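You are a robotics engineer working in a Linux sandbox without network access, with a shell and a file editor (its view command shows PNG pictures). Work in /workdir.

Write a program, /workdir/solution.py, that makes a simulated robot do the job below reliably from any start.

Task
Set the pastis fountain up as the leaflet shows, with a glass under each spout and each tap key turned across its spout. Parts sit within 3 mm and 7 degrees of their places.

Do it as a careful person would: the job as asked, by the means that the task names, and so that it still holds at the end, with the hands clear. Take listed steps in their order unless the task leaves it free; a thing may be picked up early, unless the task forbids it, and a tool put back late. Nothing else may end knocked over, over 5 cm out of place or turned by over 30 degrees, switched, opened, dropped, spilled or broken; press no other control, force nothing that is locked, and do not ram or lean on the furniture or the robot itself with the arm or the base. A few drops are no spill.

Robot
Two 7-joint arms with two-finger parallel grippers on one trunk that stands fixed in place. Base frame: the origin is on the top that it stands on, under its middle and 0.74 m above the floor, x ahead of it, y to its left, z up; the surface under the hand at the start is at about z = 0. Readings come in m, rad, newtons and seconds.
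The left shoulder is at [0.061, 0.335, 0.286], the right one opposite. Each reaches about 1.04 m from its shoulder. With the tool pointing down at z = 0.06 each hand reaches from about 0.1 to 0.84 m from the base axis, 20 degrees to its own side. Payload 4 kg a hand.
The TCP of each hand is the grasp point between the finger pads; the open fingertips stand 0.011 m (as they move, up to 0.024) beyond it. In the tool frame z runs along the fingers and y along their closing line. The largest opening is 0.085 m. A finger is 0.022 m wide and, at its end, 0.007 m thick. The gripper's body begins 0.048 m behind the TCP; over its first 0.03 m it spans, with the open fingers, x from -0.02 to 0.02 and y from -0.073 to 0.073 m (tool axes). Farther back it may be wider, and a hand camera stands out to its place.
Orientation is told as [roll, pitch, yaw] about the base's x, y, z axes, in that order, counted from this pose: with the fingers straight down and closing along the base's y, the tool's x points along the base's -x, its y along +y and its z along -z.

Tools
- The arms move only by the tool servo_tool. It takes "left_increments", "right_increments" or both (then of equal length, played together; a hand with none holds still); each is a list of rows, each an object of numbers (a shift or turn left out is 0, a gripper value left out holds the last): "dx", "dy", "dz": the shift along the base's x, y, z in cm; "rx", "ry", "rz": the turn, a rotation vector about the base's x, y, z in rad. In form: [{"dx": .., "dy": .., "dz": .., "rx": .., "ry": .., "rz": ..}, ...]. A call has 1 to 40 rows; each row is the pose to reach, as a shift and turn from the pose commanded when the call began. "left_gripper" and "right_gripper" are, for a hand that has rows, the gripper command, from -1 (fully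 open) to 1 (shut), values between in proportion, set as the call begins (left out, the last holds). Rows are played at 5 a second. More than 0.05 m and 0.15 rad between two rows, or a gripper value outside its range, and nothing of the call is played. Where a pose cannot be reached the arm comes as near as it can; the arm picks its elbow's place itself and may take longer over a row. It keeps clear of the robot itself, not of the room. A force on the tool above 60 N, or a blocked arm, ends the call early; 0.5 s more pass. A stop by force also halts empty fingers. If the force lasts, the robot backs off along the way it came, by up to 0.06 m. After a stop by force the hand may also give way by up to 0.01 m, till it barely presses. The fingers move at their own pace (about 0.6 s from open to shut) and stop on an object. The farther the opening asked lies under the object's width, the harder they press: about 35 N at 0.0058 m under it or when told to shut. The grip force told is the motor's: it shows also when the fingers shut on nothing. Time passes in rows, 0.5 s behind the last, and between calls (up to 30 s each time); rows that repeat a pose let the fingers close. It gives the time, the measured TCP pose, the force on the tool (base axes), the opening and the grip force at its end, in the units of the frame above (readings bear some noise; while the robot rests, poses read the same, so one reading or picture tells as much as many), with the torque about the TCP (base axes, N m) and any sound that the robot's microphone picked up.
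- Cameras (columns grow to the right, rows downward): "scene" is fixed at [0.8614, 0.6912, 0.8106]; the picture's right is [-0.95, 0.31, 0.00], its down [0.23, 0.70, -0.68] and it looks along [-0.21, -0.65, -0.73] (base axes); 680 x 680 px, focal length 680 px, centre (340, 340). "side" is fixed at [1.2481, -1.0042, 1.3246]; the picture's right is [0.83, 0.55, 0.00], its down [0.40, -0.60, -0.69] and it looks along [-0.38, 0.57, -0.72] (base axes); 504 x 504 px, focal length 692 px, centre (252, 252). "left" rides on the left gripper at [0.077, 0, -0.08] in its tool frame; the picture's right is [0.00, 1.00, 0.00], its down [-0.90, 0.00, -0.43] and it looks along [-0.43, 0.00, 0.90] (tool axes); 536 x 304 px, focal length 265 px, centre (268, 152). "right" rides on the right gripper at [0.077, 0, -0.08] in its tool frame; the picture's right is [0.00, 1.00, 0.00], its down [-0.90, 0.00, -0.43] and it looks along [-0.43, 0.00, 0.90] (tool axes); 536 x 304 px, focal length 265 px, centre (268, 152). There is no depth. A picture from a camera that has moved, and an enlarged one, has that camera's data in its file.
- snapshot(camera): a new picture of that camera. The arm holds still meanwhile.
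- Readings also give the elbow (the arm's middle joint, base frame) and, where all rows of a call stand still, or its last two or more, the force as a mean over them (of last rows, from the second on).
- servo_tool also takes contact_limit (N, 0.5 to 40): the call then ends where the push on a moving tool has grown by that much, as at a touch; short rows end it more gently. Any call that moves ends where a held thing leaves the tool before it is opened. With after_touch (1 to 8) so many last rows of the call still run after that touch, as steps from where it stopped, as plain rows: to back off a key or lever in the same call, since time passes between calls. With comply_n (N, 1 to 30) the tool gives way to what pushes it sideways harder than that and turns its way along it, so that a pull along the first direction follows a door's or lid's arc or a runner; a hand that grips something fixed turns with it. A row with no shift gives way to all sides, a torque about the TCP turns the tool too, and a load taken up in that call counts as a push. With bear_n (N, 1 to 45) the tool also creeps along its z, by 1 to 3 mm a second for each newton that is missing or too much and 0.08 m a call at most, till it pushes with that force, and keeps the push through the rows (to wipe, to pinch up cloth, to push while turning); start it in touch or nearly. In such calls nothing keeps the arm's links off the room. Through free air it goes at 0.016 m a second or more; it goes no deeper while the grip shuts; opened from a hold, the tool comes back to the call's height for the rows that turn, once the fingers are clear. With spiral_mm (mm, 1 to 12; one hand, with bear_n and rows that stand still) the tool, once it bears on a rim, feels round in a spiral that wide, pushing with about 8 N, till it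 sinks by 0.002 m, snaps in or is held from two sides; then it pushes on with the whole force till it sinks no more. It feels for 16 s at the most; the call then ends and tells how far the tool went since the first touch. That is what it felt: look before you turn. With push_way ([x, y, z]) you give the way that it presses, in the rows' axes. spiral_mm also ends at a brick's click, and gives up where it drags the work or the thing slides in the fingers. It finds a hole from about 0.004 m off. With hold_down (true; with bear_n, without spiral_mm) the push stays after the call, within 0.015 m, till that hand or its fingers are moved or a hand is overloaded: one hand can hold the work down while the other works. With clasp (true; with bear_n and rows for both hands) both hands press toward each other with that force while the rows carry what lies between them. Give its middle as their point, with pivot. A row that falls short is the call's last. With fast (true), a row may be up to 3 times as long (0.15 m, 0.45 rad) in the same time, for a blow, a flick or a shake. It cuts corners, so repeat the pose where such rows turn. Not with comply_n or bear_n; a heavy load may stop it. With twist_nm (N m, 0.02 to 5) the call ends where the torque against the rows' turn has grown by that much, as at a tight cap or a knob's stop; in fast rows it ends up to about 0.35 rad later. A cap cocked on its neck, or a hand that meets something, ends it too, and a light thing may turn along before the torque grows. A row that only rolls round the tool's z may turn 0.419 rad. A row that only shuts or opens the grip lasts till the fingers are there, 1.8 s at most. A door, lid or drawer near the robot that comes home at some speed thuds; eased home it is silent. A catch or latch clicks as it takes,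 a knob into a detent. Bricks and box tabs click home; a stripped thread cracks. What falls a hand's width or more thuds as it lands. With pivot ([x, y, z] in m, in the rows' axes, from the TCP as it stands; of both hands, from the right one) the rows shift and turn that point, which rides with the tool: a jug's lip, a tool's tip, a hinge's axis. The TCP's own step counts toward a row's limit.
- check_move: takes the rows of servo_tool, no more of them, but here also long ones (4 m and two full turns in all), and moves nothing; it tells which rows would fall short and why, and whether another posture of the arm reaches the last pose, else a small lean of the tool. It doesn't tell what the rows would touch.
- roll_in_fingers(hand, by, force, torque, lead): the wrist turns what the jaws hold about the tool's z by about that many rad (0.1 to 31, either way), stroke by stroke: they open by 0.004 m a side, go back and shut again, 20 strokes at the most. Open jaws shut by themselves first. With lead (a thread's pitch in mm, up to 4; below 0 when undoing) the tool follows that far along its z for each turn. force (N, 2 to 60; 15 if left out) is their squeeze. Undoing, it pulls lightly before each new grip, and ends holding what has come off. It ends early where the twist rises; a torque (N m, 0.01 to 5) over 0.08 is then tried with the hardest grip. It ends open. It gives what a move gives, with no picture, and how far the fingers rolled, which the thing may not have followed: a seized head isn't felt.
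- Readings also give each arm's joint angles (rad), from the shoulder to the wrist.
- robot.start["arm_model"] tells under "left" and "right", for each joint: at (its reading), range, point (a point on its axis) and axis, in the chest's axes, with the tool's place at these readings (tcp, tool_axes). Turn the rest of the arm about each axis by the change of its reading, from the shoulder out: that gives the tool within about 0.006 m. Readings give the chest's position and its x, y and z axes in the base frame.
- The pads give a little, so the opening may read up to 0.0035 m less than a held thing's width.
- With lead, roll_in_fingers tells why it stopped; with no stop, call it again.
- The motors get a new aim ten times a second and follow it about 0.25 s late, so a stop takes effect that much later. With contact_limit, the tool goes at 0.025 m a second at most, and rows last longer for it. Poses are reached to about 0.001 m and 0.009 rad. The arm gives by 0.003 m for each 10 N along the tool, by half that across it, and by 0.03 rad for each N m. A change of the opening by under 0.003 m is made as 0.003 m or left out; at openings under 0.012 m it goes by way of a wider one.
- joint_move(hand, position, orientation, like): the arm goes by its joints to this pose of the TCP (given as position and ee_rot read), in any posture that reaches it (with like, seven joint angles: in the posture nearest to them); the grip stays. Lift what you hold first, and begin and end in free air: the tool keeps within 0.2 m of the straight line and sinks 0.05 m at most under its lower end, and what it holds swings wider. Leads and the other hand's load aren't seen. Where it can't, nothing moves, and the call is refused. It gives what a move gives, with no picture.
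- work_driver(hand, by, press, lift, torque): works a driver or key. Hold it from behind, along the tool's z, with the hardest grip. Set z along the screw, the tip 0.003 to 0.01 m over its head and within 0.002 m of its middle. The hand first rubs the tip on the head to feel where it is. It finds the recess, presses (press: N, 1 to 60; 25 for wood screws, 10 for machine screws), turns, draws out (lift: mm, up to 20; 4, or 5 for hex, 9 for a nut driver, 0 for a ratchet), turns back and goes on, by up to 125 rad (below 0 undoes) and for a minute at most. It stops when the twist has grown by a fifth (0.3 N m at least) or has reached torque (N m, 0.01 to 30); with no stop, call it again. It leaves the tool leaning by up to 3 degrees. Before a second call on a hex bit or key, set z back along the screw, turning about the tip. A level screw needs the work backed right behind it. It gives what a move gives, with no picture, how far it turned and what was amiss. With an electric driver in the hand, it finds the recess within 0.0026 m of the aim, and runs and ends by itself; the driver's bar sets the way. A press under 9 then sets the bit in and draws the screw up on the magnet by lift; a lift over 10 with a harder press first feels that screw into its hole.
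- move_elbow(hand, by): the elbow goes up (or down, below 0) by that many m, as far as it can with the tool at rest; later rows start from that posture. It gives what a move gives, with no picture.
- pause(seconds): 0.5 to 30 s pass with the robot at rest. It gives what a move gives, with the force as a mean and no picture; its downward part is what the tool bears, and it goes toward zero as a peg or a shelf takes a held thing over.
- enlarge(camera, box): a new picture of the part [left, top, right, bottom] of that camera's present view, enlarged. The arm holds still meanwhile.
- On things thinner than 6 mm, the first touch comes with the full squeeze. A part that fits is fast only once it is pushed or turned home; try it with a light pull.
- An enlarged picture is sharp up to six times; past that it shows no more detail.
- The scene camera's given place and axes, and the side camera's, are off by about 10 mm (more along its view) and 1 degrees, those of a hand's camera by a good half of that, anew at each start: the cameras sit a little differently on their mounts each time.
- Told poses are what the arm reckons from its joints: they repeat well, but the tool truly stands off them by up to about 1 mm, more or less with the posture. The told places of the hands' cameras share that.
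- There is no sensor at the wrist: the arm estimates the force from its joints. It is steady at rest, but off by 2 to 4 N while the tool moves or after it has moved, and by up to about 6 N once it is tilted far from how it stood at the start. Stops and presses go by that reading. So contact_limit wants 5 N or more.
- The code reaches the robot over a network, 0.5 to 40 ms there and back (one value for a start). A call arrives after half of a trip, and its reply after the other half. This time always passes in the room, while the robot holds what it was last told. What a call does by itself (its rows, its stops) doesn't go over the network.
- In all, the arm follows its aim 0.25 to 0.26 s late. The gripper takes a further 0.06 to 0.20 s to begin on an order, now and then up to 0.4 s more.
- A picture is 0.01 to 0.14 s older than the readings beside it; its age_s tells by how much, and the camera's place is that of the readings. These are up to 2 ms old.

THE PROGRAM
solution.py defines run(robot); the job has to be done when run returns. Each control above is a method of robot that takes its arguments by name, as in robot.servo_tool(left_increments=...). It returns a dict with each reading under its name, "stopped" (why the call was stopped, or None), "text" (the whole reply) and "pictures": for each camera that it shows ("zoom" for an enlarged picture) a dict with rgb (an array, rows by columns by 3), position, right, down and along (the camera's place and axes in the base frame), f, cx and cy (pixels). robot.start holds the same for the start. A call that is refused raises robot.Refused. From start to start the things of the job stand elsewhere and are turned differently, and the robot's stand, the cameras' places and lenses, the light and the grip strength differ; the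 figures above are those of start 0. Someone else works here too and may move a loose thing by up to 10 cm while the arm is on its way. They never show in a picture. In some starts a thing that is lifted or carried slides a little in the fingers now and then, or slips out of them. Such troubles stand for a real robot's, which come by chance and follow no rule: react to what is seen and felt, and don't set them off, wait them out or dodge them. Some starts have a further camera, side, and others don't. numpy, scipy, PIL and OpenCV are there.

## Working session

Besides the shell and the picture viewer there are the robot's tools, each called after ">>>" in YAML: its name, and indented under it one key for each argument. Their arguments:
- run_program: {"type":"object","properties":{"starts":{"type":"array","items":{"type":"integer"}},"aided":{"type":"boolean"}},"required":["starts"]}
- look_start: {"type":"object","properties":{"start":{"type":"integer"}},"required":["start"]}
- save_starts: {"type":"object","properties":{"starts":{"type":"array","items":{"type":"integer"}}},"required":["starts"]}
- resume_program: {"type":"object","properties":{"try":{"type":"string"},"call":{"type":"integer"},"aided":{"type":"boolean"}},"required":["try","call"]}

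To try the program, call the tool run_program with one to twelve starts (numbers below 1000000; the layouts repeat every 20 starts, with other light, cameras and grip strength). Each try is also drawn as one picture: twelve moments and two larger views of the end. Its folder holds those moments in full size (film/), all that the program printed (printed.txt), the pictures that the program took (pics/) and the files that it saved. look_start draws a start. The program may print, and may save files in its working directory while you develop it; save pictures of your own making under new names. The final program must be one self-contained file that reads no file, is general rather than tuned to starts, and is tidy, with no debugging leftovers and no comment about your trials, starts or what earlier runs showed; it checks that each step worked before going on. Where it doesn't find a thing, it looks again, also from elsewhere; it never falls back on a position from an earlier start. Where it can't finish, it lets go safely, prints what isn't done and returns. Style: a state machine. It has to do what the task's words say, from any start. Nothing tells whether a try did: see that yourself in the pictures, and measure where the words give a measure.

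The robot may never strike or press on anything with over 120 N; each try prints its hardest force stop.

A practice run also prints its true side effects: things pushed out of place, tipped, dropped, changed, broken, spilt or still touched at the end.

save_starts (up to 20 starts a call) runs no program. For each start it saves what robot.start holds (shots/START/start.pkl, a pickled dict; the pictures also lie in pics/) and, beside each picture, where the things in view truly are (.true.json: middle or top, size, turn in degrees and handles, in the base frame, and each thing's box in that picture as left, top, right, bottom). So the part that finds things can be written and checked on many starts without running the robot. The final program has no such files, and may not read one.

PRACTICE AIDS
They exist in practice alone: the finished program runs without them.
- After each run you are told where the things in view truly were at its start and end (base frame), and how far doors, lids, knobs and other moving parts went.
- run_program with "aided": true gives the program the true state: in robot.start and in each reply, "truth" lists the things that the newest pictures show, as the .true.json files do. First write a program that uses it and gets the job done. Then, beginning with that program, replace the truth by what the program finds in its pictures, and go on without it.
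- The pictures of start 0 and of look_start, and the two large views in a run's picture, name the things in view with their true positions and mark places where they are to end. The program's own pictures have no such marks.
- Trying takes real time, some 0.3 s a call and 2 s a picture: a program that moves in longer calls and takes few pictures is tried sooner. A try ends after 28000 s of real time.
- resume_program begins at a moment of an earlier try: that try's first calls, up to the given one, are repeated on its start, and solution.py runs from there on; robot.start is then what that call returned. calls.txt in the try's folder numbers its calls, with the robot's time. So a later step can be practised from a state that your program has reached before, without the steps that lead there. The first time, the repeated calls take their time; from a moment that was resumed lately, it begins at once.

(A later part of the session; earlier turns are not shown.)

```bash
cd /workdir && sed -n 800,1230p solution.py
```

```text
        part.pose = fit(kind.shape, part.pose, views, slack, others=others)
    return sorted(((likeness(part, views, others, least), part) for part in parts), key=lambda find: -find[0])


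# ---------------------------------------------------------------- moving

FULL_OPENING = 0.085
GENTLE, TOUCH, FIRM = 3.5, 6.0, 12.0
POSTURE = np.array([-0.4, 0.5, -0.9, 1.5, 0.4, 1.4, 2.4])


class Trouble(Exception):
    """A step did not go as it should."""


def fingertip(width):
    """How far the fingertips stand beyond the TCP at that opening."""
    swing = (width / 2 - 0.005) / 0.057
    return 0.024 - 0.0526 * (1 - np.sqrt(1 - swing ** 2))


def finger_blocks(width):
    """The corners, in the tool frame, of three convex pieces for each finger."""
    tip, half = fingertip(width) / MM, width / 2 / MM
    pieces = [box((-11, 11), (half, half + 8), (tip - 39, tip - 0.5)),
              box((-9, 9), (half + 6, half + 16), (tip - 45, tip - 6)),
              box((-20, 20), (half + 1, half + 22), (tip - 38,)) + box((-20, 20), (5, 74), (-50,))]
    return [np.array(piece) * [MM, side * MM, MM] for piece in pieces for side in (-1, 1)]


def room(points, opening):
    """How far the nearest of these points, in the tool frame, lies from the hand or from its way up."""
    half = opening / 2
    pieces = np.array([(0, 0.011, half + 0.016, fingertip(opening)), (0, 0.02, half + 0.035, -0.02),
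                       (0, 0.04, 0.075, -0.045), (0.077, 0.025, 0.045, -0.06)])[:, :, None]
    middle, depth, breadth, bottom = pieces.transpose(1, 0, 2)
    x, y, z = points.T
    return np.max([np.abs(x - middle) - depth, np.abs(y) - breadth, z - bottom], axis=0).min()


def pointing_down(position, yaw):
    return Pose(position, turn_z(yaw) @ TOOL_DOWN)


class Hand:
    """One arm with its gripper and camera."""

    def __init__(self, robot, side):
        self.robot, self.side = robot, side
        self.sign = 1 if side == "left" else -1
        self.take_readings(robot.start)
        self.aim = self.pose
        self.load, self.load_width = None, 0.0
        self.mount = Pose()         # of the camera, against its told place
        self.middle = np.zeros(3)   # between the fingers, in the tool frame, as that camera sees it
        self.camera = View(robot.start["pictures"][side])
        self.lens = self.pose.inverse() @ self.camera.told
        model = robot.start["arm_model"][side]
        joints = np.array(model["point"])
        self.shoulder = joints[1] + robot.start["chest position"]
        self.wrist = -UP * np.linalg.norm(joints[5] - model["tcp"])
        self.reach = np.linalg.norm(joints[3] - joints[1]) + np.linalg.norm(joints[5] - joints[3]) - 0.008
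        self.rest = pointing_down(self.shoulder + [0.42, self.sign * 0.08, 0.03], self.sign * 0.8)

    def take_readings(self, reply):
        position, angles, self.width, self.squeeze, self.joints = (
            reply[f"{self.side}_{name}"] for name in ("position", "ee_rot", "width", "grasp_force", "joint angles"))
        self.pose = Pose(position, Rotation.from_euler("xyz", angles).as_matrix() @ TOOL_DOWN)

    @property
    def holds(self):
        return self.width > self.load_width - 3 * MM and self.squeeze > 2

    @property
    def load_pose(self):
        return self.pose @ self.load.pose

    @property
    def held(self):
        """The load where it is now, in the shape that the fingers have given it."""
        kind = self.load.kind
        if kind.give:
            share = min(1, (self.width + MM) / (2 * kind.shape.radius))
            kind = replace(kind, shape=kind.shape.squashed(self.load.pose.R[1], share))
        return Part(kind, self.load_pose)

    def yaw_of(self, pose):
        """The tool's yaw, counted within this wrist's range."""
        return self.sign * POSTURE[6] + wrap(pose.yaw - self.sign * POSTURE[6], 2 * np.pi)

    def reaches(self, pose):
        """Whether the arm is long enough for a pose, and its wrist can bend and turn that far."""
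        arm = pose.apply(self.wrist) - self.shoulder
        stretch = np.linalg.norm(arm) / self.reach
        bend = np.arccos(unit(arm) @ pose.R[:, 2]) - 0.7 * np.arccos(min(stretch, 1))
        return stretch < 1 and bend < 2.1 and abs(self.sign * self.yaw_of(pose) - POSTURE[6]) < 2.7

    def within_reach(self, pose):
        """The pose, drawn toward the shoulder on its level as far as is needed to reach it."""
        arm = pose.apply(self.wrist) - self.shoulder
        excess = np.linalg.norm(arm[:2]) - np.sqrt(self.reach ** 2 - arm[2] ** 2)
        return pose.shifted(-unit(arm * [1, 1, 0]) * max(0.0, excess))

    def play(self, poses, opening=None, **options):
        """Goes through the poses, one for each row. Tells why the robot stopped early, if it did."""
        steps = [np.r_[(pose.p - self.aim.p) * 100, turn_between(self.aim.R, pose.R)] for pose in poses]
        options[f"{self.side}_increments"] = [dict(zip(("dx", "dy", "dz", "rx", "ry", "rz"), map(float, step)))
                                              for step in steps]
        if opening is not None:
            options[f"{self.side}_gripper"] = float(np.clip(1 - 2 * opening / FULL_OPENING, -1, 1))
        reply = self.robot.servo_tool(**options)
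        self.take_readings(reply)
        exact = not reply["stopped"] and "bear_n" not in options and np.linalg.norm(self.pose.p - poses[-1].p) < 4 * MM
        self.aim = blend(poses[-1], self.pose, 0.25) if exact else self.pose
        if self.load and not self.holds:
            raise Trouble(f"the {self.load.kind.name} has left the fingers")
        return reply["stopped"]

    def line(self, start, goal, stride):
        """Rows from one pose to another that begin and end gently."""
        spin = self.yaw_of(goal) - self.yaw_of(start)
        unspun = Pose(goal.p, turn_z(-spin) @ goal.R)
        rows = max(np.linalg.norm(goal.p - start.p) / stride,
                   (abs(spin) + np.linalg.norm(turn_between(start.R, unspun.R))) / 0.11)
        shares = np.linspace(0, 1, int(np.ceil(1.3 * rows + 1e-6)) + 1)[1:]
        poses = []
        for share in shares - 0.3 * np.sin(2 * np.pi * shares) / (2 * np.pi):
            pose = blend(start, unspun, share)
            poses.append(Pose(pose.p, turn_z(spin * share) @ pose.R))
        return poses

    def go(self, *goals, opening=None):
        """Moves through free air by way of these poses, and comes to rest."""
        poses = [self.aim]
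        for goal in goals:
            if np.linalg.norm(goal.p - poses[-1].p) > 0.5 * MM or angle_between(goal, poses[-1]) > 0.01:
                poses += self.line(poses[-1], goal, 0.025 if self.load else 0.04)
        poses = poses[1:] + [goals[-1]]
        for first in range(0, len(poses), 24):
            stopped = self.play(poses[first:first + 24], opening)
            if stopped or np.linalg.norm(self.pose.p - poses[:first + 24][-1].p) > 5 * MM:
                raise Trouble(f"the {self.side} hand did not get there: {stopped or 'out of reach'}")

    def feel(self, goal, stride=4 * MM):
        """Moves slowly to a pose; tells whether it touched something on the way."""
        poses = self.line(self.aim, goal, max(stride, np.linalg.norm(goal.p - self.aim.p) / 28))
        return bool(self.play(poses + [goal], contact_limit=TOUCH))

    def set_fingers(self, opening):
        self.play([self.aim], opening)

    def take(self, part, grip):
        """Moves to a grip and closes the fingers, which bring the part into line with them."""
        grip = grip @ Pose(-self.middle)
        if self.feel(grip):
            raise Trouble(f"the fingers met something beside the {part.kind.name}")
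        for under in (4 * MM, 8 * MM):
            self.set_fingers(part.width - under)
            self.play([self.aim] * 2)
            if not -3 * MM - part.kind.give < self.width - part.width < 3 * MM:
                raise Trouble(f"the fingers missed the {part.kind.name}")
            if self.squeeze > (GENTLE if part.kind.give else FIRM):
                break
        self.load, self.load_width = Part(part.kind, grip.inverse() @ part.pose), self.width
        self.load.pose.p[::2] = self.pose.local(part.pose.p)[::2]

    def let_go(self, opening):
        self.load = None
        self.set_fingers(opening)

    @property
    def wound(self):
        """Whether the arm, with the tool down and ahead, has its shoulder or wrist the other way round."""
        return np.abs(self.joints - POSTURE).max() > 1.4

    def unwind(self, ahead):
        """Brings the arm into its usual posture, high over the table and that far ahead of the shoulder."""
        high = pointing_down(self.shoulder + [ahead, 0, 0.14], 0.0)
        self.go(self.aim.raised(high.p[2] - self.aim.p[2]))
        self.play(self.line(self.aim, high, 0.04))
        self.take_readings(self.robot.joint_move(hand=self.side, position=high.p.tolist(),
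                                                 orientation=[0, 0, 0], like=POSTURE.tolist()))
        self.aim = self.pose
        if self.wound:
            raise Trouble(f"the {self.side} arm is still wound the other way round")

    def zoom(self, points, margin):
        """An enlarged view of some points, with a margin about them."""
        self.camera.told, self.camera.mount = self.pose @ self.lens, self.mount
        pixels, size = self.camera.project(points), np.array(self.camera.free.shape[::-1])
        half = np.ptp(pixels, axis=0) / 2 + margin * self.camera.scale(points.mean(0))
        half = np.clip(max(half / size), 1 / 12, 0.5) * size
        middle = np.clip((pixels.min(0) + pixels.max(0)) / 2, half, size - half)
        corners = [int(round(v)) for v in (*(middle - half), *(middle + half))]
        return self.view_of(self.robot.enlarge(camera=self.side, box=corners)["pictures"]["zoom"])

    def look(self, part):
        return self.zoom(part.corners, 10 * MM)

    def look_near(self, point, radius):
        return self.zoom(point[None], radius)

    def look_around(self):
        return self.view_of(self.robot.snapshot(camera=self.side)["pictures"][self.side])

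    def view_of(self, picture):
        """The view in a new picture. The camera's told place on the tool shifts a little with the posture,
        and the load goes with it."""
        view = View(picture, self.mount)
        before, self.lens = self.lens, self.pose.inverse() @ view.told
        if self.load:
            self.load.pose = self.lens @ before.inverse() @ self.load.pose
        return view.covered(self.pose.apply(block + self.middle) for block in finger_blocks(self.width))

    def past_load(self, view):
        return view.covered((self.load_pose.apply(body.corners) for body in self.load.kind.shape.bodies), 4 * MM)


# ---------------------------------------------------------------- the job

CLEARANCE = 0.02
STRAY = 0.1  # how far someone may move a loose part
SURE = 0.7
MOST_SETBACKS = 24
WORK_AREA = np.array([0.55, 0.0, 0.0]), 0.32
SIDE = 0.29


class Job:
    """The state machine. Each state is a method that returns the next state, or None at the end."""

    def __init__(self, robot):
        self.robot = robot
        self.hands = [Hand(robot, "left"), Hand(robot, "right")]
        self.places = leaflet()
        self.fitted, self.loose, self.holders = {}, [], []
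        self.foot_seen_by = {}
        self.hand, self.place, self.part, self.lost = self.hands[0], None, None, None
        self.resume, self.in_doubt = self.get_ready, False
        self.setbacks, self.setbacks_at_grasp = 0, 0

    def run(self):
        state = self.get_ready
        while state:
            try:
                state = state()
            except (Trouble, self.robot.Refused) as trouble:
                print(f"{state.__name__}: {trouble}")
                self.setbacks += 1
                state = self.recover if self.setbacks < MOST_SETBACKS + 8 else None
        left = [place.kind.name for place in self.places if place not in self.fitted]
        print("Not done: " + ", ".join(left) if left else "The fountain is set up.")

    # what is known of the table

    @property
    def foot(self):
        return self.fitted[self.places[0]]

    def parts(self, but=None):
        return [part for part in (*self.fitted.values(), *self.loose) if part is not but]

    def missing(self, kind):
        return sum(place.kind is kind for place in self.places) > sum(part.kind is kind for part in self.parts())

    def open_places(self):
        """The empty places, but for those that the crown or the globe has put out of reach."""
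        first = max(self.places.index(place) for place in self.fitted if place.kind in (FOOT, CROWN, GLOBE))
        return [place for place in self.places[first:] if place not in self.fitted]

    def hand_for(self, point):
        return self.hands[int(point[1] < self.foot.pose.p[1])]

    def other(self, hand):
        return self.hands[self.hands[0] is hand]

    def seat(self, place):
        """Where a place's part belongs, from where the part under it is."""
        base = self.fitted[place.base].pose
        if place.kind in (STEM, CROWN):
            base = upright(base.p, self.foot.pose.yaw)
        return base @ place.seat

    def target(self, place):
        """The seat, shifted within its play toward where it is meant to be over the foot."""
        seat = self.seat(place)
        off = ((self.foot_seen_by[self.hand] @ place.on_foot).p - seat.p) * [1, 1, 0]
        return seat.shifted(unit(off) * min(np.linalg.norm(off), 0.45 * MM))

    def stretch(self, hand, place):
        """How far a hand must go beyond its easy reach to carry a part to a place."""
        top = max(part.corners[:, 2].max() for part in self.fitted.values())
        over = pointing_down([*self.seat(place).p[:2], top + place.kind.pinch + 0.04], 0.0)
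        return apart(hand.within_reach(over), over)

    # ways through the room

    def clear_height(self, hand, start, end, stray=0.0):
        """The least height of the TCP at which the hand and its load pass over everything on a way,
        even if the loose parts are that far from where they were seen."""
        def top_within(radius):
            way, top = (end - start)[:2], BOARD
            for part in self.parts():
                corners = part.corners
                along = np.clip((corners - start)[:, :2] @ way / (way @ way + 1e-9), 0, 1)
                off = np.linalg.norm((corners - start)[:, :2] - along[:, None] * way, axis=1)
                top = max(top, corners[off < radius + stray * (part in self.loose), 2].max(initial=BOARD))
            return top

        below, radius = 0.025, hand.width / 2 + 0.02
        if hand.load:
            below = max(below, hand.load.corners[:, 2].max())
            radius = max(radius, np.linalg.norm(hand.load.corners[:, :2], axis=1).max())
        return CLEARANCE + max(top_within(radius + 0.025) + below, top_within(0.125))

    def cross(self, hand, goal, opening=None):
        """Up, across and down to a pose."""
        self.hand, start = hand, pointing_down(hand.aim.p, hand.aim.yaw)
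        height = self.clear_height(hand, start.p, goal.p, STRAY)
        corners = [hand.within_reach(pose.raised(max(0, height - pose.p[2]))) for pose in (start, goal)]
        hand.go(*corners, goal, opening=opening)

    def park(self, hand):
        if apart(hand.aim, hand.rest) > 0.01:
            self.cross(hand, hand.rest)

    def travel(self, hand, goal, opening=None):
        """Crosses to a pose, with the other hand out of the way."""
        self.park(self.other(hand))
        self.cross(hand, goal, opening)

    def look_out(self, hand, point, yaw, height, slant):
        """Takes the TCP to that height, where the camera sees a point at a slant from straight down."""
        pose = pointing_down([*point[:2], height], hand.sign * yaw)
        back = (pose.apply(hand.lens.p)[2] - point[2]) * np.tan(slant) - hand.lens.p[0]
        pose = hand.within_reach(pose.shifted(pose.R[:, 0] * back))
        pose.p[2] = max(height, self.clear_height(hand, pose.p, pose.p))
        self.travel(hand, hand.within_reach(pose), FULL_OPENING)

    def free_pose(self, hand, part):
        """Where a hand can set the part that it holds down on its board, far from all else and with room for
        the fingers. A lying part is laid with room at its first waist, too. Any other is stood upright,
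        or so nearly that it tips the rest of the way."""
        def crowding(laid):
            cramps = [self.cramp(hand, laid, laid.pose @ hand.load.pose.inverse())]
            if laid.lies:
                again = Part(laid.kind, laid.pose, laid.kind.waists[0])
                cramps.append(self.cramp(hand, again, self.best_grip(hand, again)))
            return max(-things.query(laid.corners[::5, :2])[0].min() / 2, *cramps)

        things = KDTree(np.vstack([other.corners for other in self.parts()] + self.holders)[:, :2])
        points = self.foot.pose.p + [0, hand.sign * SIDE, BOARD] + grid(0.08, 0.02)
        points = points[np.argsort(-things.query(points[:, :2])[0])[:12]]
        hung = pointing_down(np.zeros(3), 0.0) @ hand.load.pose
        rest = part.pose if part.lies else hung.turned(-unit(hung.lean) * min(hung.tilt, 0.6), hung.p)
        turned = [Part(part.kind, Pose(R=turn_z(k * QUARTER / 2) @ rest.R)) for k in range(8)]
        return min((Part(part.kind, each.pose.shifted(point - each.bottom), part.waist)
                    for point in points for each in turned), key=crowding).pose

    def tool_yaws(self, hand, kind, yaw):
        """The yaws of the tool that suit a part turned by that yaw, the handiest first."""
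        period = kind.period or np.pi / 8
        yaws = wrap(yaw if kind.period else 0, period) + period * np.arange(-10, 11)
        yaws = [y for y in yaws if -0.25 < hand.sign * y < np.pi + 0.25]
        return sorted(yaws, key=lambda y: abs(hand.sign * y - 1.0))

    # getting to know the table

    def get_ready(self):
        for hand in self.hands:
            self.hand = hand
            if hand.wound and self.setbacks < 3:
                hand.unwind((0.46, 0.56, 0.38)[self.setbacks])
        self.resume = self.find_foot
        return self.find_foot

    def views_of_table(self):
        for hand in self.hands if not self.setbacks else ():
            yield View(self.robot.start["pictures"][hand.side])
        for hand in self.hands:
            self.look_out(hand, WORK_AREA[0], 0.5 * (self.setbacks % 3), 0.33, 0.2)
            yield hand.look_around()

    def find_foot(self):
        for view in self.views_of_table():
            for score, foot in search(FOOT, [view], *WORK_AREA, most=3)[:1]:
                if score > SURE:
                    self.fitted[self.places[0]] = foot
                    return self.calibrate
        raise Trouble("the foot is not found")

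    def calibrate(self):
        """Finds how each hand's camera sits on its mount, from views all round the foot."""
        for hand in self.hands:
            views, poses = [], []
            for yaw, aside in ((0.0, 0.12), (0.0, -0.02), (1.5, 0.0), (3.0, 0.0)):
                self.look_out(hand, self.foot.pose.p + [0, hand.sign * aside, 0], yaw, 0.2, 0.35)
                view = hand.look_near(self.foot.pose.p, 0.135)
                pose = search(FOOT, [view], self.foot.pose.p, 0.04, most=1)[0][1].pose
                pose = upright(pose.p, self.foot.pose.yaw + wrap(pose.yaw - self.foot.pose.yaw, QUARTER))
                for reach in (6 * MM, 3 * MM):
                    pose = fit(FOOT.shape, pose, [view], [0.01] * 3 + [0.03] * 3, reach)
                if likeness(Part(FOOT, pose), [view]) < SURE:
                    raise Trouble("the foot is not where it was")
                views.append(view)
                poses.append(pose)
            mount, foot, misfit = solve_mount(views, poses)
            if misfit > 1.5 * MM:
                raise Trouble("the views of the foot do not agree")
            hand.mount, self.foot.pose, self.foot_seen_by[hand] = mount, foot, foot
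        self.resume = self.choose
        return self.survey

    def examine(self, part):
        """Takes a close look at a resting part and corrects its pose. Tells whether it is there."""
        view, others = self.hand.look(part), self.parts(but=part)
        part.pose = refine(part, [view], others)
        return likeness(part, [view], others) > SURE

    def study(self, part):
        """Finds how a part that may have fallen rests, from close by on two sides. Gives its likeness."""
        hand, views, others = self.hand_for(part.middle), [], self.parts()
        for yaw in np.array([1.7, 0.1]) + 0.5 * (self.setbacks % 3):
            self.look_out(hand, part.middle, yaw, part.corners[:, 2].max() + 0.1, 0.35)
            views.append(hand.zoom(part.corners, 15 * MM))
        guesses = [part] + [find for _, find in search(part.kind, views, part.middle, 0.02, others, 3, fallen=True)[:1]]
        for guess in guesses:
            guess.pose = refine_fallen(guess, views, others)
            if likeness(guess, views, others) > 0.9:
                break
        part.pose = max(guesses, key=lambda guess: likeness(guess, views, others)).pose
```

```bash
cd /workdir && sed -n 1230,1660p solution.py
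```

```text
        part.pose = max(guesses, key=lambda guess: likeness(guess, views, others)).pose
        return likeness(part, views, others) * (has_colour(part, views) and part.bottom[2] > TABLE - 6 * MM)

    def views_over(self, centre, half):
        """Two views of a square, from high up on two sides."""
        hand, views = self.hand_for(centre), []
        for yaw in np.array([0.0, 1.5]) + 0.5 * (self.setbacks % 3):
            self.look_out(hand, centre, yaw, 0.30, 0.3)
            views.append(hand.look_near(centre, half))
        return views

    def neighbours(self, part, over=0.0):
        """The loose parts that rise over a height and that someone could have moved beside this one."""
        return [other for other in self.loose if other is not part
                and apart(other.pose, part.pose) < 0.18 + STRAY and other.corners[:, 2].max() > over]

    def in_sight(self, parts):
        """Whether the hand's camera shows these parts where they were."""
        views = [self.hand.look_around()] if parts else []
        return all(likeness(part, views, self.parts(but=part), 0.4) > 0.55 for part in parts)

    def take_stock(self, part):
        """Looks from high up whether the neighbours of a part have been moved, and notes where to."""
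        views = self.views_over(part.middle, 0.2)
        for near in self.neighbours(part):
            others = self.parts(but=near)
            stayed = likeness(near, views, others, 0.4)
            finds = search(near.kind, views, near.middle, STRAY + 0.02, others, 3, 0.4) if stayed < 0.55 else []
            if finds and finds[0][0] > max(0.65, stayed + 0.2):
                near.pose = finds[0][1].pose

    def scout(self, kinds, centre, half, fallen=False):
        """Searches a square for missing parts. Gives the likely finds, the best first."""
        views, finds = self.views_over(centre, half), []
        for kind in filter(self.missing, kinds):
            finds += search(kind, views, centre, half, self.parts(), 8 if kind in (GLASS, KEY) else 4, fallen=fallen)
        return [part for score, part in sorted(finds, key=lambda find: -find[0]) if score > 0.45]

    def is_new(self, part):
        return self.missing(part.kind) and not any(part.overlaps(other) for other in self.parts())

    def survey(self):
        """Looks over each hand's side of the foot for the loose parts."""
        for hand in self.hands:
            for part in self.scout(LOOSE_KINDS, self.foot.pose.p + [0, hand.sign * SIDE, 0], 0.2):
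                if self.is_new(part) and self.examine(part):
                    self.loose.append(part)
        self.holders = [part.pose.p * [1, 1, 0] + spots(12, 30) for part in self.loose if part.kind in (KEY, SEAL)]
        return self.choose

    def find_on_seat(self, kind):
        """The part, if it was lost over a place of its kind and has dropped into it."""
        places = [place for place in self.open_places() if place.kind is kind and place.base in self.fitted]
        for seat in map(self.seat, places):
            for part in Part(kind, seat), Part(kind, seat.raised(0.6 * kind.depth)):
                if self.lost and apart(self.lost, seat) < 0.05 and self.study(part) > SURE:
                    return part
        return None

    def find_on_table(self, kind):
        """The part, sought first where it was lost and then all over the table."""
        squares = [(self.foot.pose.p + [0, aside, 0], 0.2) for aside in (SIDE, -SIDE, 0)]
        if self.lost:
            squares.insert(0, (self.lost.p * [1, 1, 0], 0.14))
        best, found = SURE, None
        for centre, half in squares:
            for part in self.scout([kind], centre, half, fallen=True)[:4] if not found else ():
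                score = self.study(part) if best < 0.9 else 0
                if score > best and self.is_new(part):
                    best, found = score, part
        return found

    def hunt(self):
        """Looks for the first part that is missing."""
        kind = next(filter(self.missing, LOOSE_KINDS))
        part = self.find_on_seat(kind) or self.find_on_table(kind)
        if not part:
            self.setbacks += 3
            raise Trouble(f"the {kind.name} is not found")
        self.loose.append(part)
        self.lost = None
        return self.choose

    # taking a part

    def effort(self, place, part):
        """Ranks the ways to go on. Far places are filled first, since either hand can reach the near ones."""
        seat, hand = self.seat(place), self.hand_for(part.middle)
        hand = self.other(hand) if part.lies else hand
        return self.stretch(hand, place) > 0.015, part.lies, apart(seat, part.pose) - 3 * seat.p[0]

    def choose(self):
        """Takes the next step of the leaflet."""
        empty = self.open_places()
        if self.in_doubt or not empty:
            return self.inspect
        if any(map(self.missing, LOOSE_KINDS)):
            return self.hunt
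        pairs = [(place, part) for place in empty for part in self.loose if place.kind is part.kind is empty[0].kind]
        self.place, self.part = min(pairs, key=lambda pair: self.effort(*pair))
        return self.approach

    def top_grips(self, hand, part):
        """The tool poses for taking a part by its top and along its axis, the handiest first."""
        kind, pose = part.kind, part.pose
        pinch = kind.pinch if pose.p[2] > MARBLE + 2 * MM else max(kind.pinch, 0.8 * MM)
        over = [kind.ahead, 0, pinch + fingertip(kind.width)]
        return [pointing_down(pose.p + turn_z(yaw) @ over, yaw).turned(pose.lean, pose.p)
                for yaw in self.tool_yaws(hand, kind, pose.stood_up().yaw)]

    def grips(self, hand, part):
        """The tool poses for taking a part, the handiest first: by its top, or by its waist if it lies, with
        the fingertips over the height of a board that may be beside it.
        The tool follows a leaning part only part of the way, and less far at each further try."""
        kind, pose = part.kind, part.pose
        if part.lies:
            waist = pose.apply(UP * part.waist[0])
            tips = max(part.bottom[2] + 2 * MM, waist[2] - 0.012, min(waist[2] - 4 * MM, BOARD + 1.5 * MM))
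            return [pointing_down([*waist[:2], tips + fingertip(part.width)], part.heading + part.waist[2])]
        if part.leans:
            slant = min(pose.tilt, 0.45 / max(part.tries, 1))
            tips = pose.apply(UP * (kind.pinch + kind.shy * np.sin(pose.tilt - slant)))
            return [pointing_down(tips + UP * fingertip(kind.width), yaw).turned(unit(pose.lean) * slant, tips)
                    for yaw in (part.heading, part.heading + np.pi)]
        return self.top_grips(hand, part)

    def cramp(self, hand, part, grip):
        """How badly the open fingers lack room at a grip; below 0 where they have some."""
        points = np.vstack([other.corners for other in self.parts(but=part)] + (self.holders if part.lies else []))
        return (not hand.reaches(grip.raised(0.05))) - min(room(grip.local(points), part.opening), 0.012)

    def best_grip(self, hand, part):
        return min(self.grips(hand, part), key=lambda grip: self.cramp(hand, part, grip))

    def best_waist(self, hand, part):
        """The first waist of a lying part that leaves the fingers room; at each further try, the next best."""
        def cramp(waist):
            part.waist = waist
            return max(self.cramp(hand, part, self.best_grip(hand, part)), -2 * MM)
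        return sorted(part.kind.waists, key=cramp)[(part.tries - 1) % len(part.kind.waists)]

    def in_the_way(self, hand, part):
        """The loose parts that leave the hand no room at this one, and that can be stood elsewhere."""
        grip = self.best_grip(hand, part)
        return (other for other in self.neighbours(part) if other.kind.stands == BOARD
                and other.tries < part.tries and room(grip.local(other.corners), part.opening) < 0)

    def go_over(self, hand, part):
        """Takes the hand over a part, higher than anything that may have been moved there. Gives the grip."""
        if part.lies:
            part.waist = self.best_waist(hand, part)
        grip = self.best_grip(hand, part)
        above = grip.raised(max(self.clear_height(hand, grip.p, grip.p, STRAY) - grip.p[2], 0.05))
        self.travel(hand, hand.within_reach(above), part.opening)
        return grip

    def approach(self):
        """Goes over the part and makes sure of its neighbours; one that is in the way is taken first.
        For a part near the middle, the hands take turns at further tries."""
        part = self.part
        hand = self.hand_for(part.middle + [0, (0, 0.08, -0.08)[part.tries % 3], 0])
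        part.tries += 1
        grip = self.go_over(hand, part)
        if part.tries > 1 or not self.in_sight(self.neighbours(part, grip.p[2] + 0.02)):
            self.take_stock(part)
            self.go_over(hand, part)
        self.part = next(self.in_the_way(hand, part), part) if part.tries % 2 else part
        return self.descend if self.part is part else self.approach

    def descend(self):
        """Comes down over the part, until two looks in a row show it in one place."""
        hand, part, kind = self.hand, self.part, self.part.kind
        for look in range(5):
            before = part.pose
            if not self.examine(part):
                self.loose.remove(part)
                self.lost = before
                raise Trouble(f"the {kind.name} is not where it was")
            if look and apart(before, part.pose) < 1.5 * MM:
                return self.grasp
            grip = self.best_grip(hand, part)
            hover = grip.backed(part.corners[:, 2].max() + 0.012 + fingertip(part.width) - grip.p[2])
            hand.go(hand.within_reach(hover.raised(hand.aim.p[2] - hover.p[2])))
            if hand.feel(hover):
                raise Trouble(f"the hand met something on its way to the {kind.name}")
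        raise Trouble(f"the {kind.name} does not stand still")

    def grasp(self):
        hand, part = self.hand, self.part
        hand.take(part, most_like(hand.aim, self.grips(hand, part)))
        self.loose.remove(part)
        self.setbacks_at_grasp, part.tries = self.setbacks, 0
        if not (part.lies or part.leans):
            hand.load.pose = self.measure_load(lifted=False)
        if not part.leans:
            hand.go(hand.aim.raised(0.025))
        return self.move_on

    def move_on(self):
        part = self.part
        if part.leans:
            return self.let_hang
        if part.kind is not self.place.kind or part.lies and part.waist is not part.kind.waists[0]:
            return self.put_back
        return self.hand_over if part.lies else self.carry

    def let_hang(self):
        """Lifts a part that was leaning, and finds how far it has swung between the pads.
        The hand goes over the part's middle, so that it swings on the spot and not into its neighbours."""
        hand = self.hand
        over = pointing_down([*self.part.middle[:2], hand.aim.p[2] + 0.03], hand.aim.yaw)
        hand.go(over, over.raised(0.015))
        pads, view, kind = hand.pose.apply(UP * (fingertip(hand.width) - 4 * MM)), hand.look_around(), hand.held.kind
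        poses = [hand.load_pose.turned(hand.pose.R[:, 1] * angle, pads) for angle in np.arange(-0.8, 0.8, 0.03)]
        shifts = np.array(box(np.arange(-6, 7), [0], np.arange(-6, 7))) * MM @ hand.pose.R.T
        hand.load.pose = hand.pose.inverse() @ sweep(kind.shape, poses, shifts, [view], MM, (), 0.3)
        return self.put_back

    def hand_over(self):
        """Passes a part that was lying to the other hand, which takes it by its top. Each hand leans halfway.
        If that hand cannot reach the part's place, it stands the part where the first can take it again."""
        giver, taker, part = self.hand, self.other(self.hand), self.part
        spot = self.foot.pose.p + [-0.04, giver.sign * 0.17, 0]
        level = pointing_down(spot, giver.sign * 3 * QUARTER).raised(self.clear_height(giver, spot, spot) + 0.04)
        self.travel(giver, level)
        giver.go(level.turned(-giver.load_pose.lean / 2, level.p))
        offered = Part(part.kind, giver.load_pose)
        grip = most_like(pointing_down(spot, np.pi), self.top_grips(taker, offered))
        self.cross(taker, grip.backed(0.08), part.kind.opening)
        taker.go(grip.backed(0.035))
        taker.take(offered, grip)
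        giver.let_go(part.opening)
        part.pose = self.free_pose(taker, Part(part.kind, Pose()))
        self.in_doubt = True
        giver.go(giver.aim.backed(0.1))
        taker.go(taker.within_reach(pointing_down(taker.aim.backed(0.05).p, taker.aim.yaw)))
        taker.load.pose = self.measure_load(lifted=part.kind is not KEY)
        if self.stretch(taker, self.place) < 3 * MM or part.kind.stands != BOARD:
            return self.carry
        spot = self.foot.pose.p + [-0.17, giver.sign * 0.08, 0]
        part.pose = upright(spot, (pointing_down(spot, taker.sign * QUARTER) @ taker.load.pose).yaw)
        return self.put_back

    def measure_load(self, lifted=True, least=0.3):
        """How the load sits in the fingers now."""
        hand, kind = self.hand, self.hand.held.kind
        view = hand.look(hand.held)
        score, pose = refine_held(hand.held, view, hand.pose, lifted)
        if lifted and score < least:
            raise Trouble(f"the {kind.name} is not seen in the fingers")
        if lifted and score > 0.9 and kind in (STEM, GLASS, CROWN):
            hand.middle[1] = np.clip(hand.pose.local(pose.apply(UP * kind.pinch))[1], -2 * MM, 2 * MM)
        return hand.pose.inverse() @ pose

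    # fitting it

    def tool_for(self, seat):
        """The tool pose that puts the load on a seat, at the yaw nearest to the tool's present one."""
        hand, kind = self.hand, self.hand.load.kind
        now = (hand.aim @ hand.load.pose).yaw
        yaw = now - wrap(now - seat.yaw, kind.period) if kind.period else now
        return upright(seat.p, yaw) @ hand.load.pose.inverse()

    def carry(self):
        """Brings the load beside its place, so that the place shows."""
        hand, kind = self.hand, self.place.kind
        seat = self.seat(self.place)
        beside = pointing_down(seat.p, self.tool_yaws(hand, kind, seat.yaw)[0])
        beside = beside.shifted(-beside.R[:, 0] * kind.stand_off)
        beside.p[2] = self.clear_height(hand, beside.p, seat.p)
        self.travel(hand, hand.within_reach(beside))
        return self.sight

    def sight(self):
        """Measures the part on which the load is to sit."""
        hand, base = self.hand, self.fitted[self.place.base]
        others = self.parts(but=base)
        view = hand.past_load(hand.look_near(self.seat(self.place).p + UP * self.place.kind.depth / 2, 0.05))
        slack = standing(3 * MM, 0.01 if base.kind.period else 1e-4)
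        found = Part(base.kind, fit(base.kind.shape, base.pose, [view], slack, 4 * MM, others))
        if likeness(found, [view], others, 0.02) < 0.8:
            self.follow_fountain()
            raise Trouble(f"the {base.kind.name} is not where it was")
        base.pose = found.pose
        if base is self.foot:
            self.foot_seen_by[hand] = base.pose
        return self.line_up

    def follow_fountain(self):
        """Looks whether the foot has been moved with all that is on it, or the part under the load alone."""
        hand, base = self.hand, self.fitted[self.place.base]
        view, before = hand.past_load(hand.look_around()), self.foot.pose
        for score, foot in search(FOOT, [view], before.p, 0.12, most=3, least=0.3)[:1]:
            if score > 0.6:
                move = upright(foot.pose.p, before.yaw + wrap(foot.pose.yaw - before.yaw, QUARTER)) @ before.inverse()
                for part in self.fitted.values():
                    part.pose = move @ part.pose
                self.foot_seen_by = {seer: move @ pose for seer, pose in self.foot_seen_by.items()}
        found = Part(base.kind, refine(base, [view], self.parts(but=base), 0.3))
        if likeness(found, [view], self.parts(but=base), 0.3) > 0.6:
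            base.pose = found.pose

    def line_up(self):
        """Holds the load just over the mouth of its place."""
        hand, kind = self.hand, self.place.kind
        mouth = self.target(self.place).raised(kind.depth + 2 * MM)
        above = self.tool_for(mouth.raised(0.013))
        hand.go(above.raised(max(0, hand.aim.p[2] - above.p[2])), above)
        hand.load.pose = self.measure_load()
        if hand.feel(self.tool_for(mouth), 3 * MM):
            raise Trouble(f"the {kind.name} met something over its place")
        for _ in range(8):
            miss = (hand.load_pose.p - mouth.p) * [1, 1, 0]
            if np.linalg.norm(miss) < kind.play:
                break
            hand.play([hand.aim.shifted(-0.6 * miss)] * 2)
        if np.linalg.norm(self.measure_load(least=0.1).p - hand.load.pose.p) > 2 * MM:
            raise Trouble(f"the {kind.name} slid in the fingers")
        return self.insert

    def gap(self):
        """How far the load is over the height at which it is let go."""
        return self.hand.load_pose.p[2] - self.seat(self.place).p[2] - self.place.kind.drop

    def insert(self):
        """Lowers the load to its seat. A squashed ring need only enter: it slides home as it springs back."""
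        hand, kind = self.hand, self.place.kind
        hand.feel(hand.aim.raised(-self.gap()), 1.5 * MM)
        if self.gap() > 3 * MM and kind in (STEM, CROWN):
            hand.play([hand.aim] * 3, bear_n=8, spiral_mm=4)
        if self.gap() > (kind.depth - kind.drop - 2 * MM if kind.give else 3 * MM):
            raise Trouble(f"the {kind.name} does not go in")
        return self.release

    def release(self):
        hand, kind = self.hand, self.place.kind
        self.fitted[self.place] = Part(kind, self.seat(self.place))
        hand.let_go(kind.opening)
        hand.go(hand.aim.raised(kind.shape.height - kind.pinch + 0.025))
        return self.verify

    # checking

    def check(self, place, leeway):
        """Takes a close look at a fitted part. If it is off its seat, it counts as loose or lost again."""
        part, seat = self.fitted[place], self.seat(place)
        kind, others, view = part.kind, self.parts(but=part), self.hand.look(part)
        spin, lift = 0.05 if kind.period else 1e-4, 0.2 * MM if kind is KEY else 2 * MM
        slack = [2 * MM, 2 * MM, lift, 0.02, 0.02, spin]
        if kind is KEY:
            part.pose = seat
        for start in part.pose, sweep(kind.shape, [seat], grid(leeway, 0.5 * MM), [view], 0.4 * MM, others, 0.3):
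            found = Part(kind, fit(kind.shape, start, [view], slack, 3 * MM, others))
            score = likeness(found, [view], others, 0.3)
            if score > 0.55:
                break
        if (score > 0.55 and np.linalg.norm(found.pose.p - seat.p) < leeway
                and angle_between(seat, found.pose) < min(0.1, 5 * MM / kind.shape.radius)):
            part.pose = fit(kind.shape, start, [view], standing(2 * MM, spin), 3 * MM, others)
            return
        del self.fitted[place]
        poses = [found.pose.turned(UP * yaw, found.pose.p) for yaw in np.arange(0, kind.period or 0.01, 0.05)]
        part.pose = sweep(kind.shape, poses, grid(2 * MM, 0.5 * MM), [view], 0.4 * MM, others, 0.3)
        self.loose.append(part)
        raise Trouble(f"the {kind.name} is not on its seat")

    def verify(self):
        """Checks the part just fitted; and all of them, if the next part will put some out of reach."""
        self.check(self.place, 2.8 * MM)
        self.in_doubt |= any(place.kind in (CROWN, GLOBE) for place in self.open_places()[:1])
        return self.choose

    def inspect(self):
        """Checks from both sides the fitted parts that a knock would shift."""
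        places = [place for place in self.places
                  if place.kind in (GLASS, CROWN, KEY, LID) and place in self.fitted and place.base in self.fitted]
        for hand in self.hands if places else ():
            self.look_out(hand, self.foot.pose.p + [0, hand.sign * 0.15, 0.1], 0.0, 0.32, 0.25)
            for place in places:
                if place.kind in (CROWN, LID) or self.hand_for(self.seat(place).p) is hand:
                    self.check(place, 5 * MM)
        self.in_doubt = False
        return self.choose if self.open_places() else self.finish

    # setbacks, and the end

    def recover(self):
        """Gets the hand clear of things, and goes back to the start of the step."""
        hand = self.hand
        if self.part and apart(hand.pose, self.foot.pose) < 0.15:
            self.in_doubt = True
        if hand.load and not hand.holds:
            self.lost, hand.load = hand.pose, None
        if self.part and not hand.load:
            hand.set_fingers(max(hand.width, self.part.opening))
        if hand.aim.p[2] < self.clear_height(hand, hand.aim.p, hand.aim.p) + 0.04:
            clear = hand.within_reach(hand.aim.backed(0.04))
            hand.play(hand.line(hand.aim, clear, 0.025) + [clear])
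        self.hand = self.other(hand) if self.other(hand).load else hand
        if not self.hand.load:
            return self.resume if self.setbacks < MOST_SETBACKS else self.finish
        if self.setbacks >= min(self.setbacks_at_grasp + 3, MOST_SETBACKS):
            return self.put_back
        return self.move_on

    def put_back(self):
        """Sets the load down: where it stood, or in the open if it was lying, leaning or in the way."""
        hand, part = self.hand, self.part
        self.setbacks += 1
        if part.lies or part.leans or part.kind is not self.place.kind:
            part.pose = self.free_pose(hand, part)
        down = (part.pose @ hand.load.pose.inverse()).raised(part.kind.drop)
        if self.setbacks < MOST_SETBACKS + 4:
            self.travel(hand, down.raised(0.03))
        hand.feel(hand.aim.raised(down.p[2] - hand.aim.p[2]))
        hand.let_go(part.opening)
        self.loose.append(part)
        hand.go(hand.within_reach(hand.aim.backed(0.05)))
        return self.choose if self.setbacks < MOST_SETBACKS else self.finish

    def finish(self):
        for hand in self.hands:
            self.park(hand)


def run(robot):
    Job(robot).run()
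```

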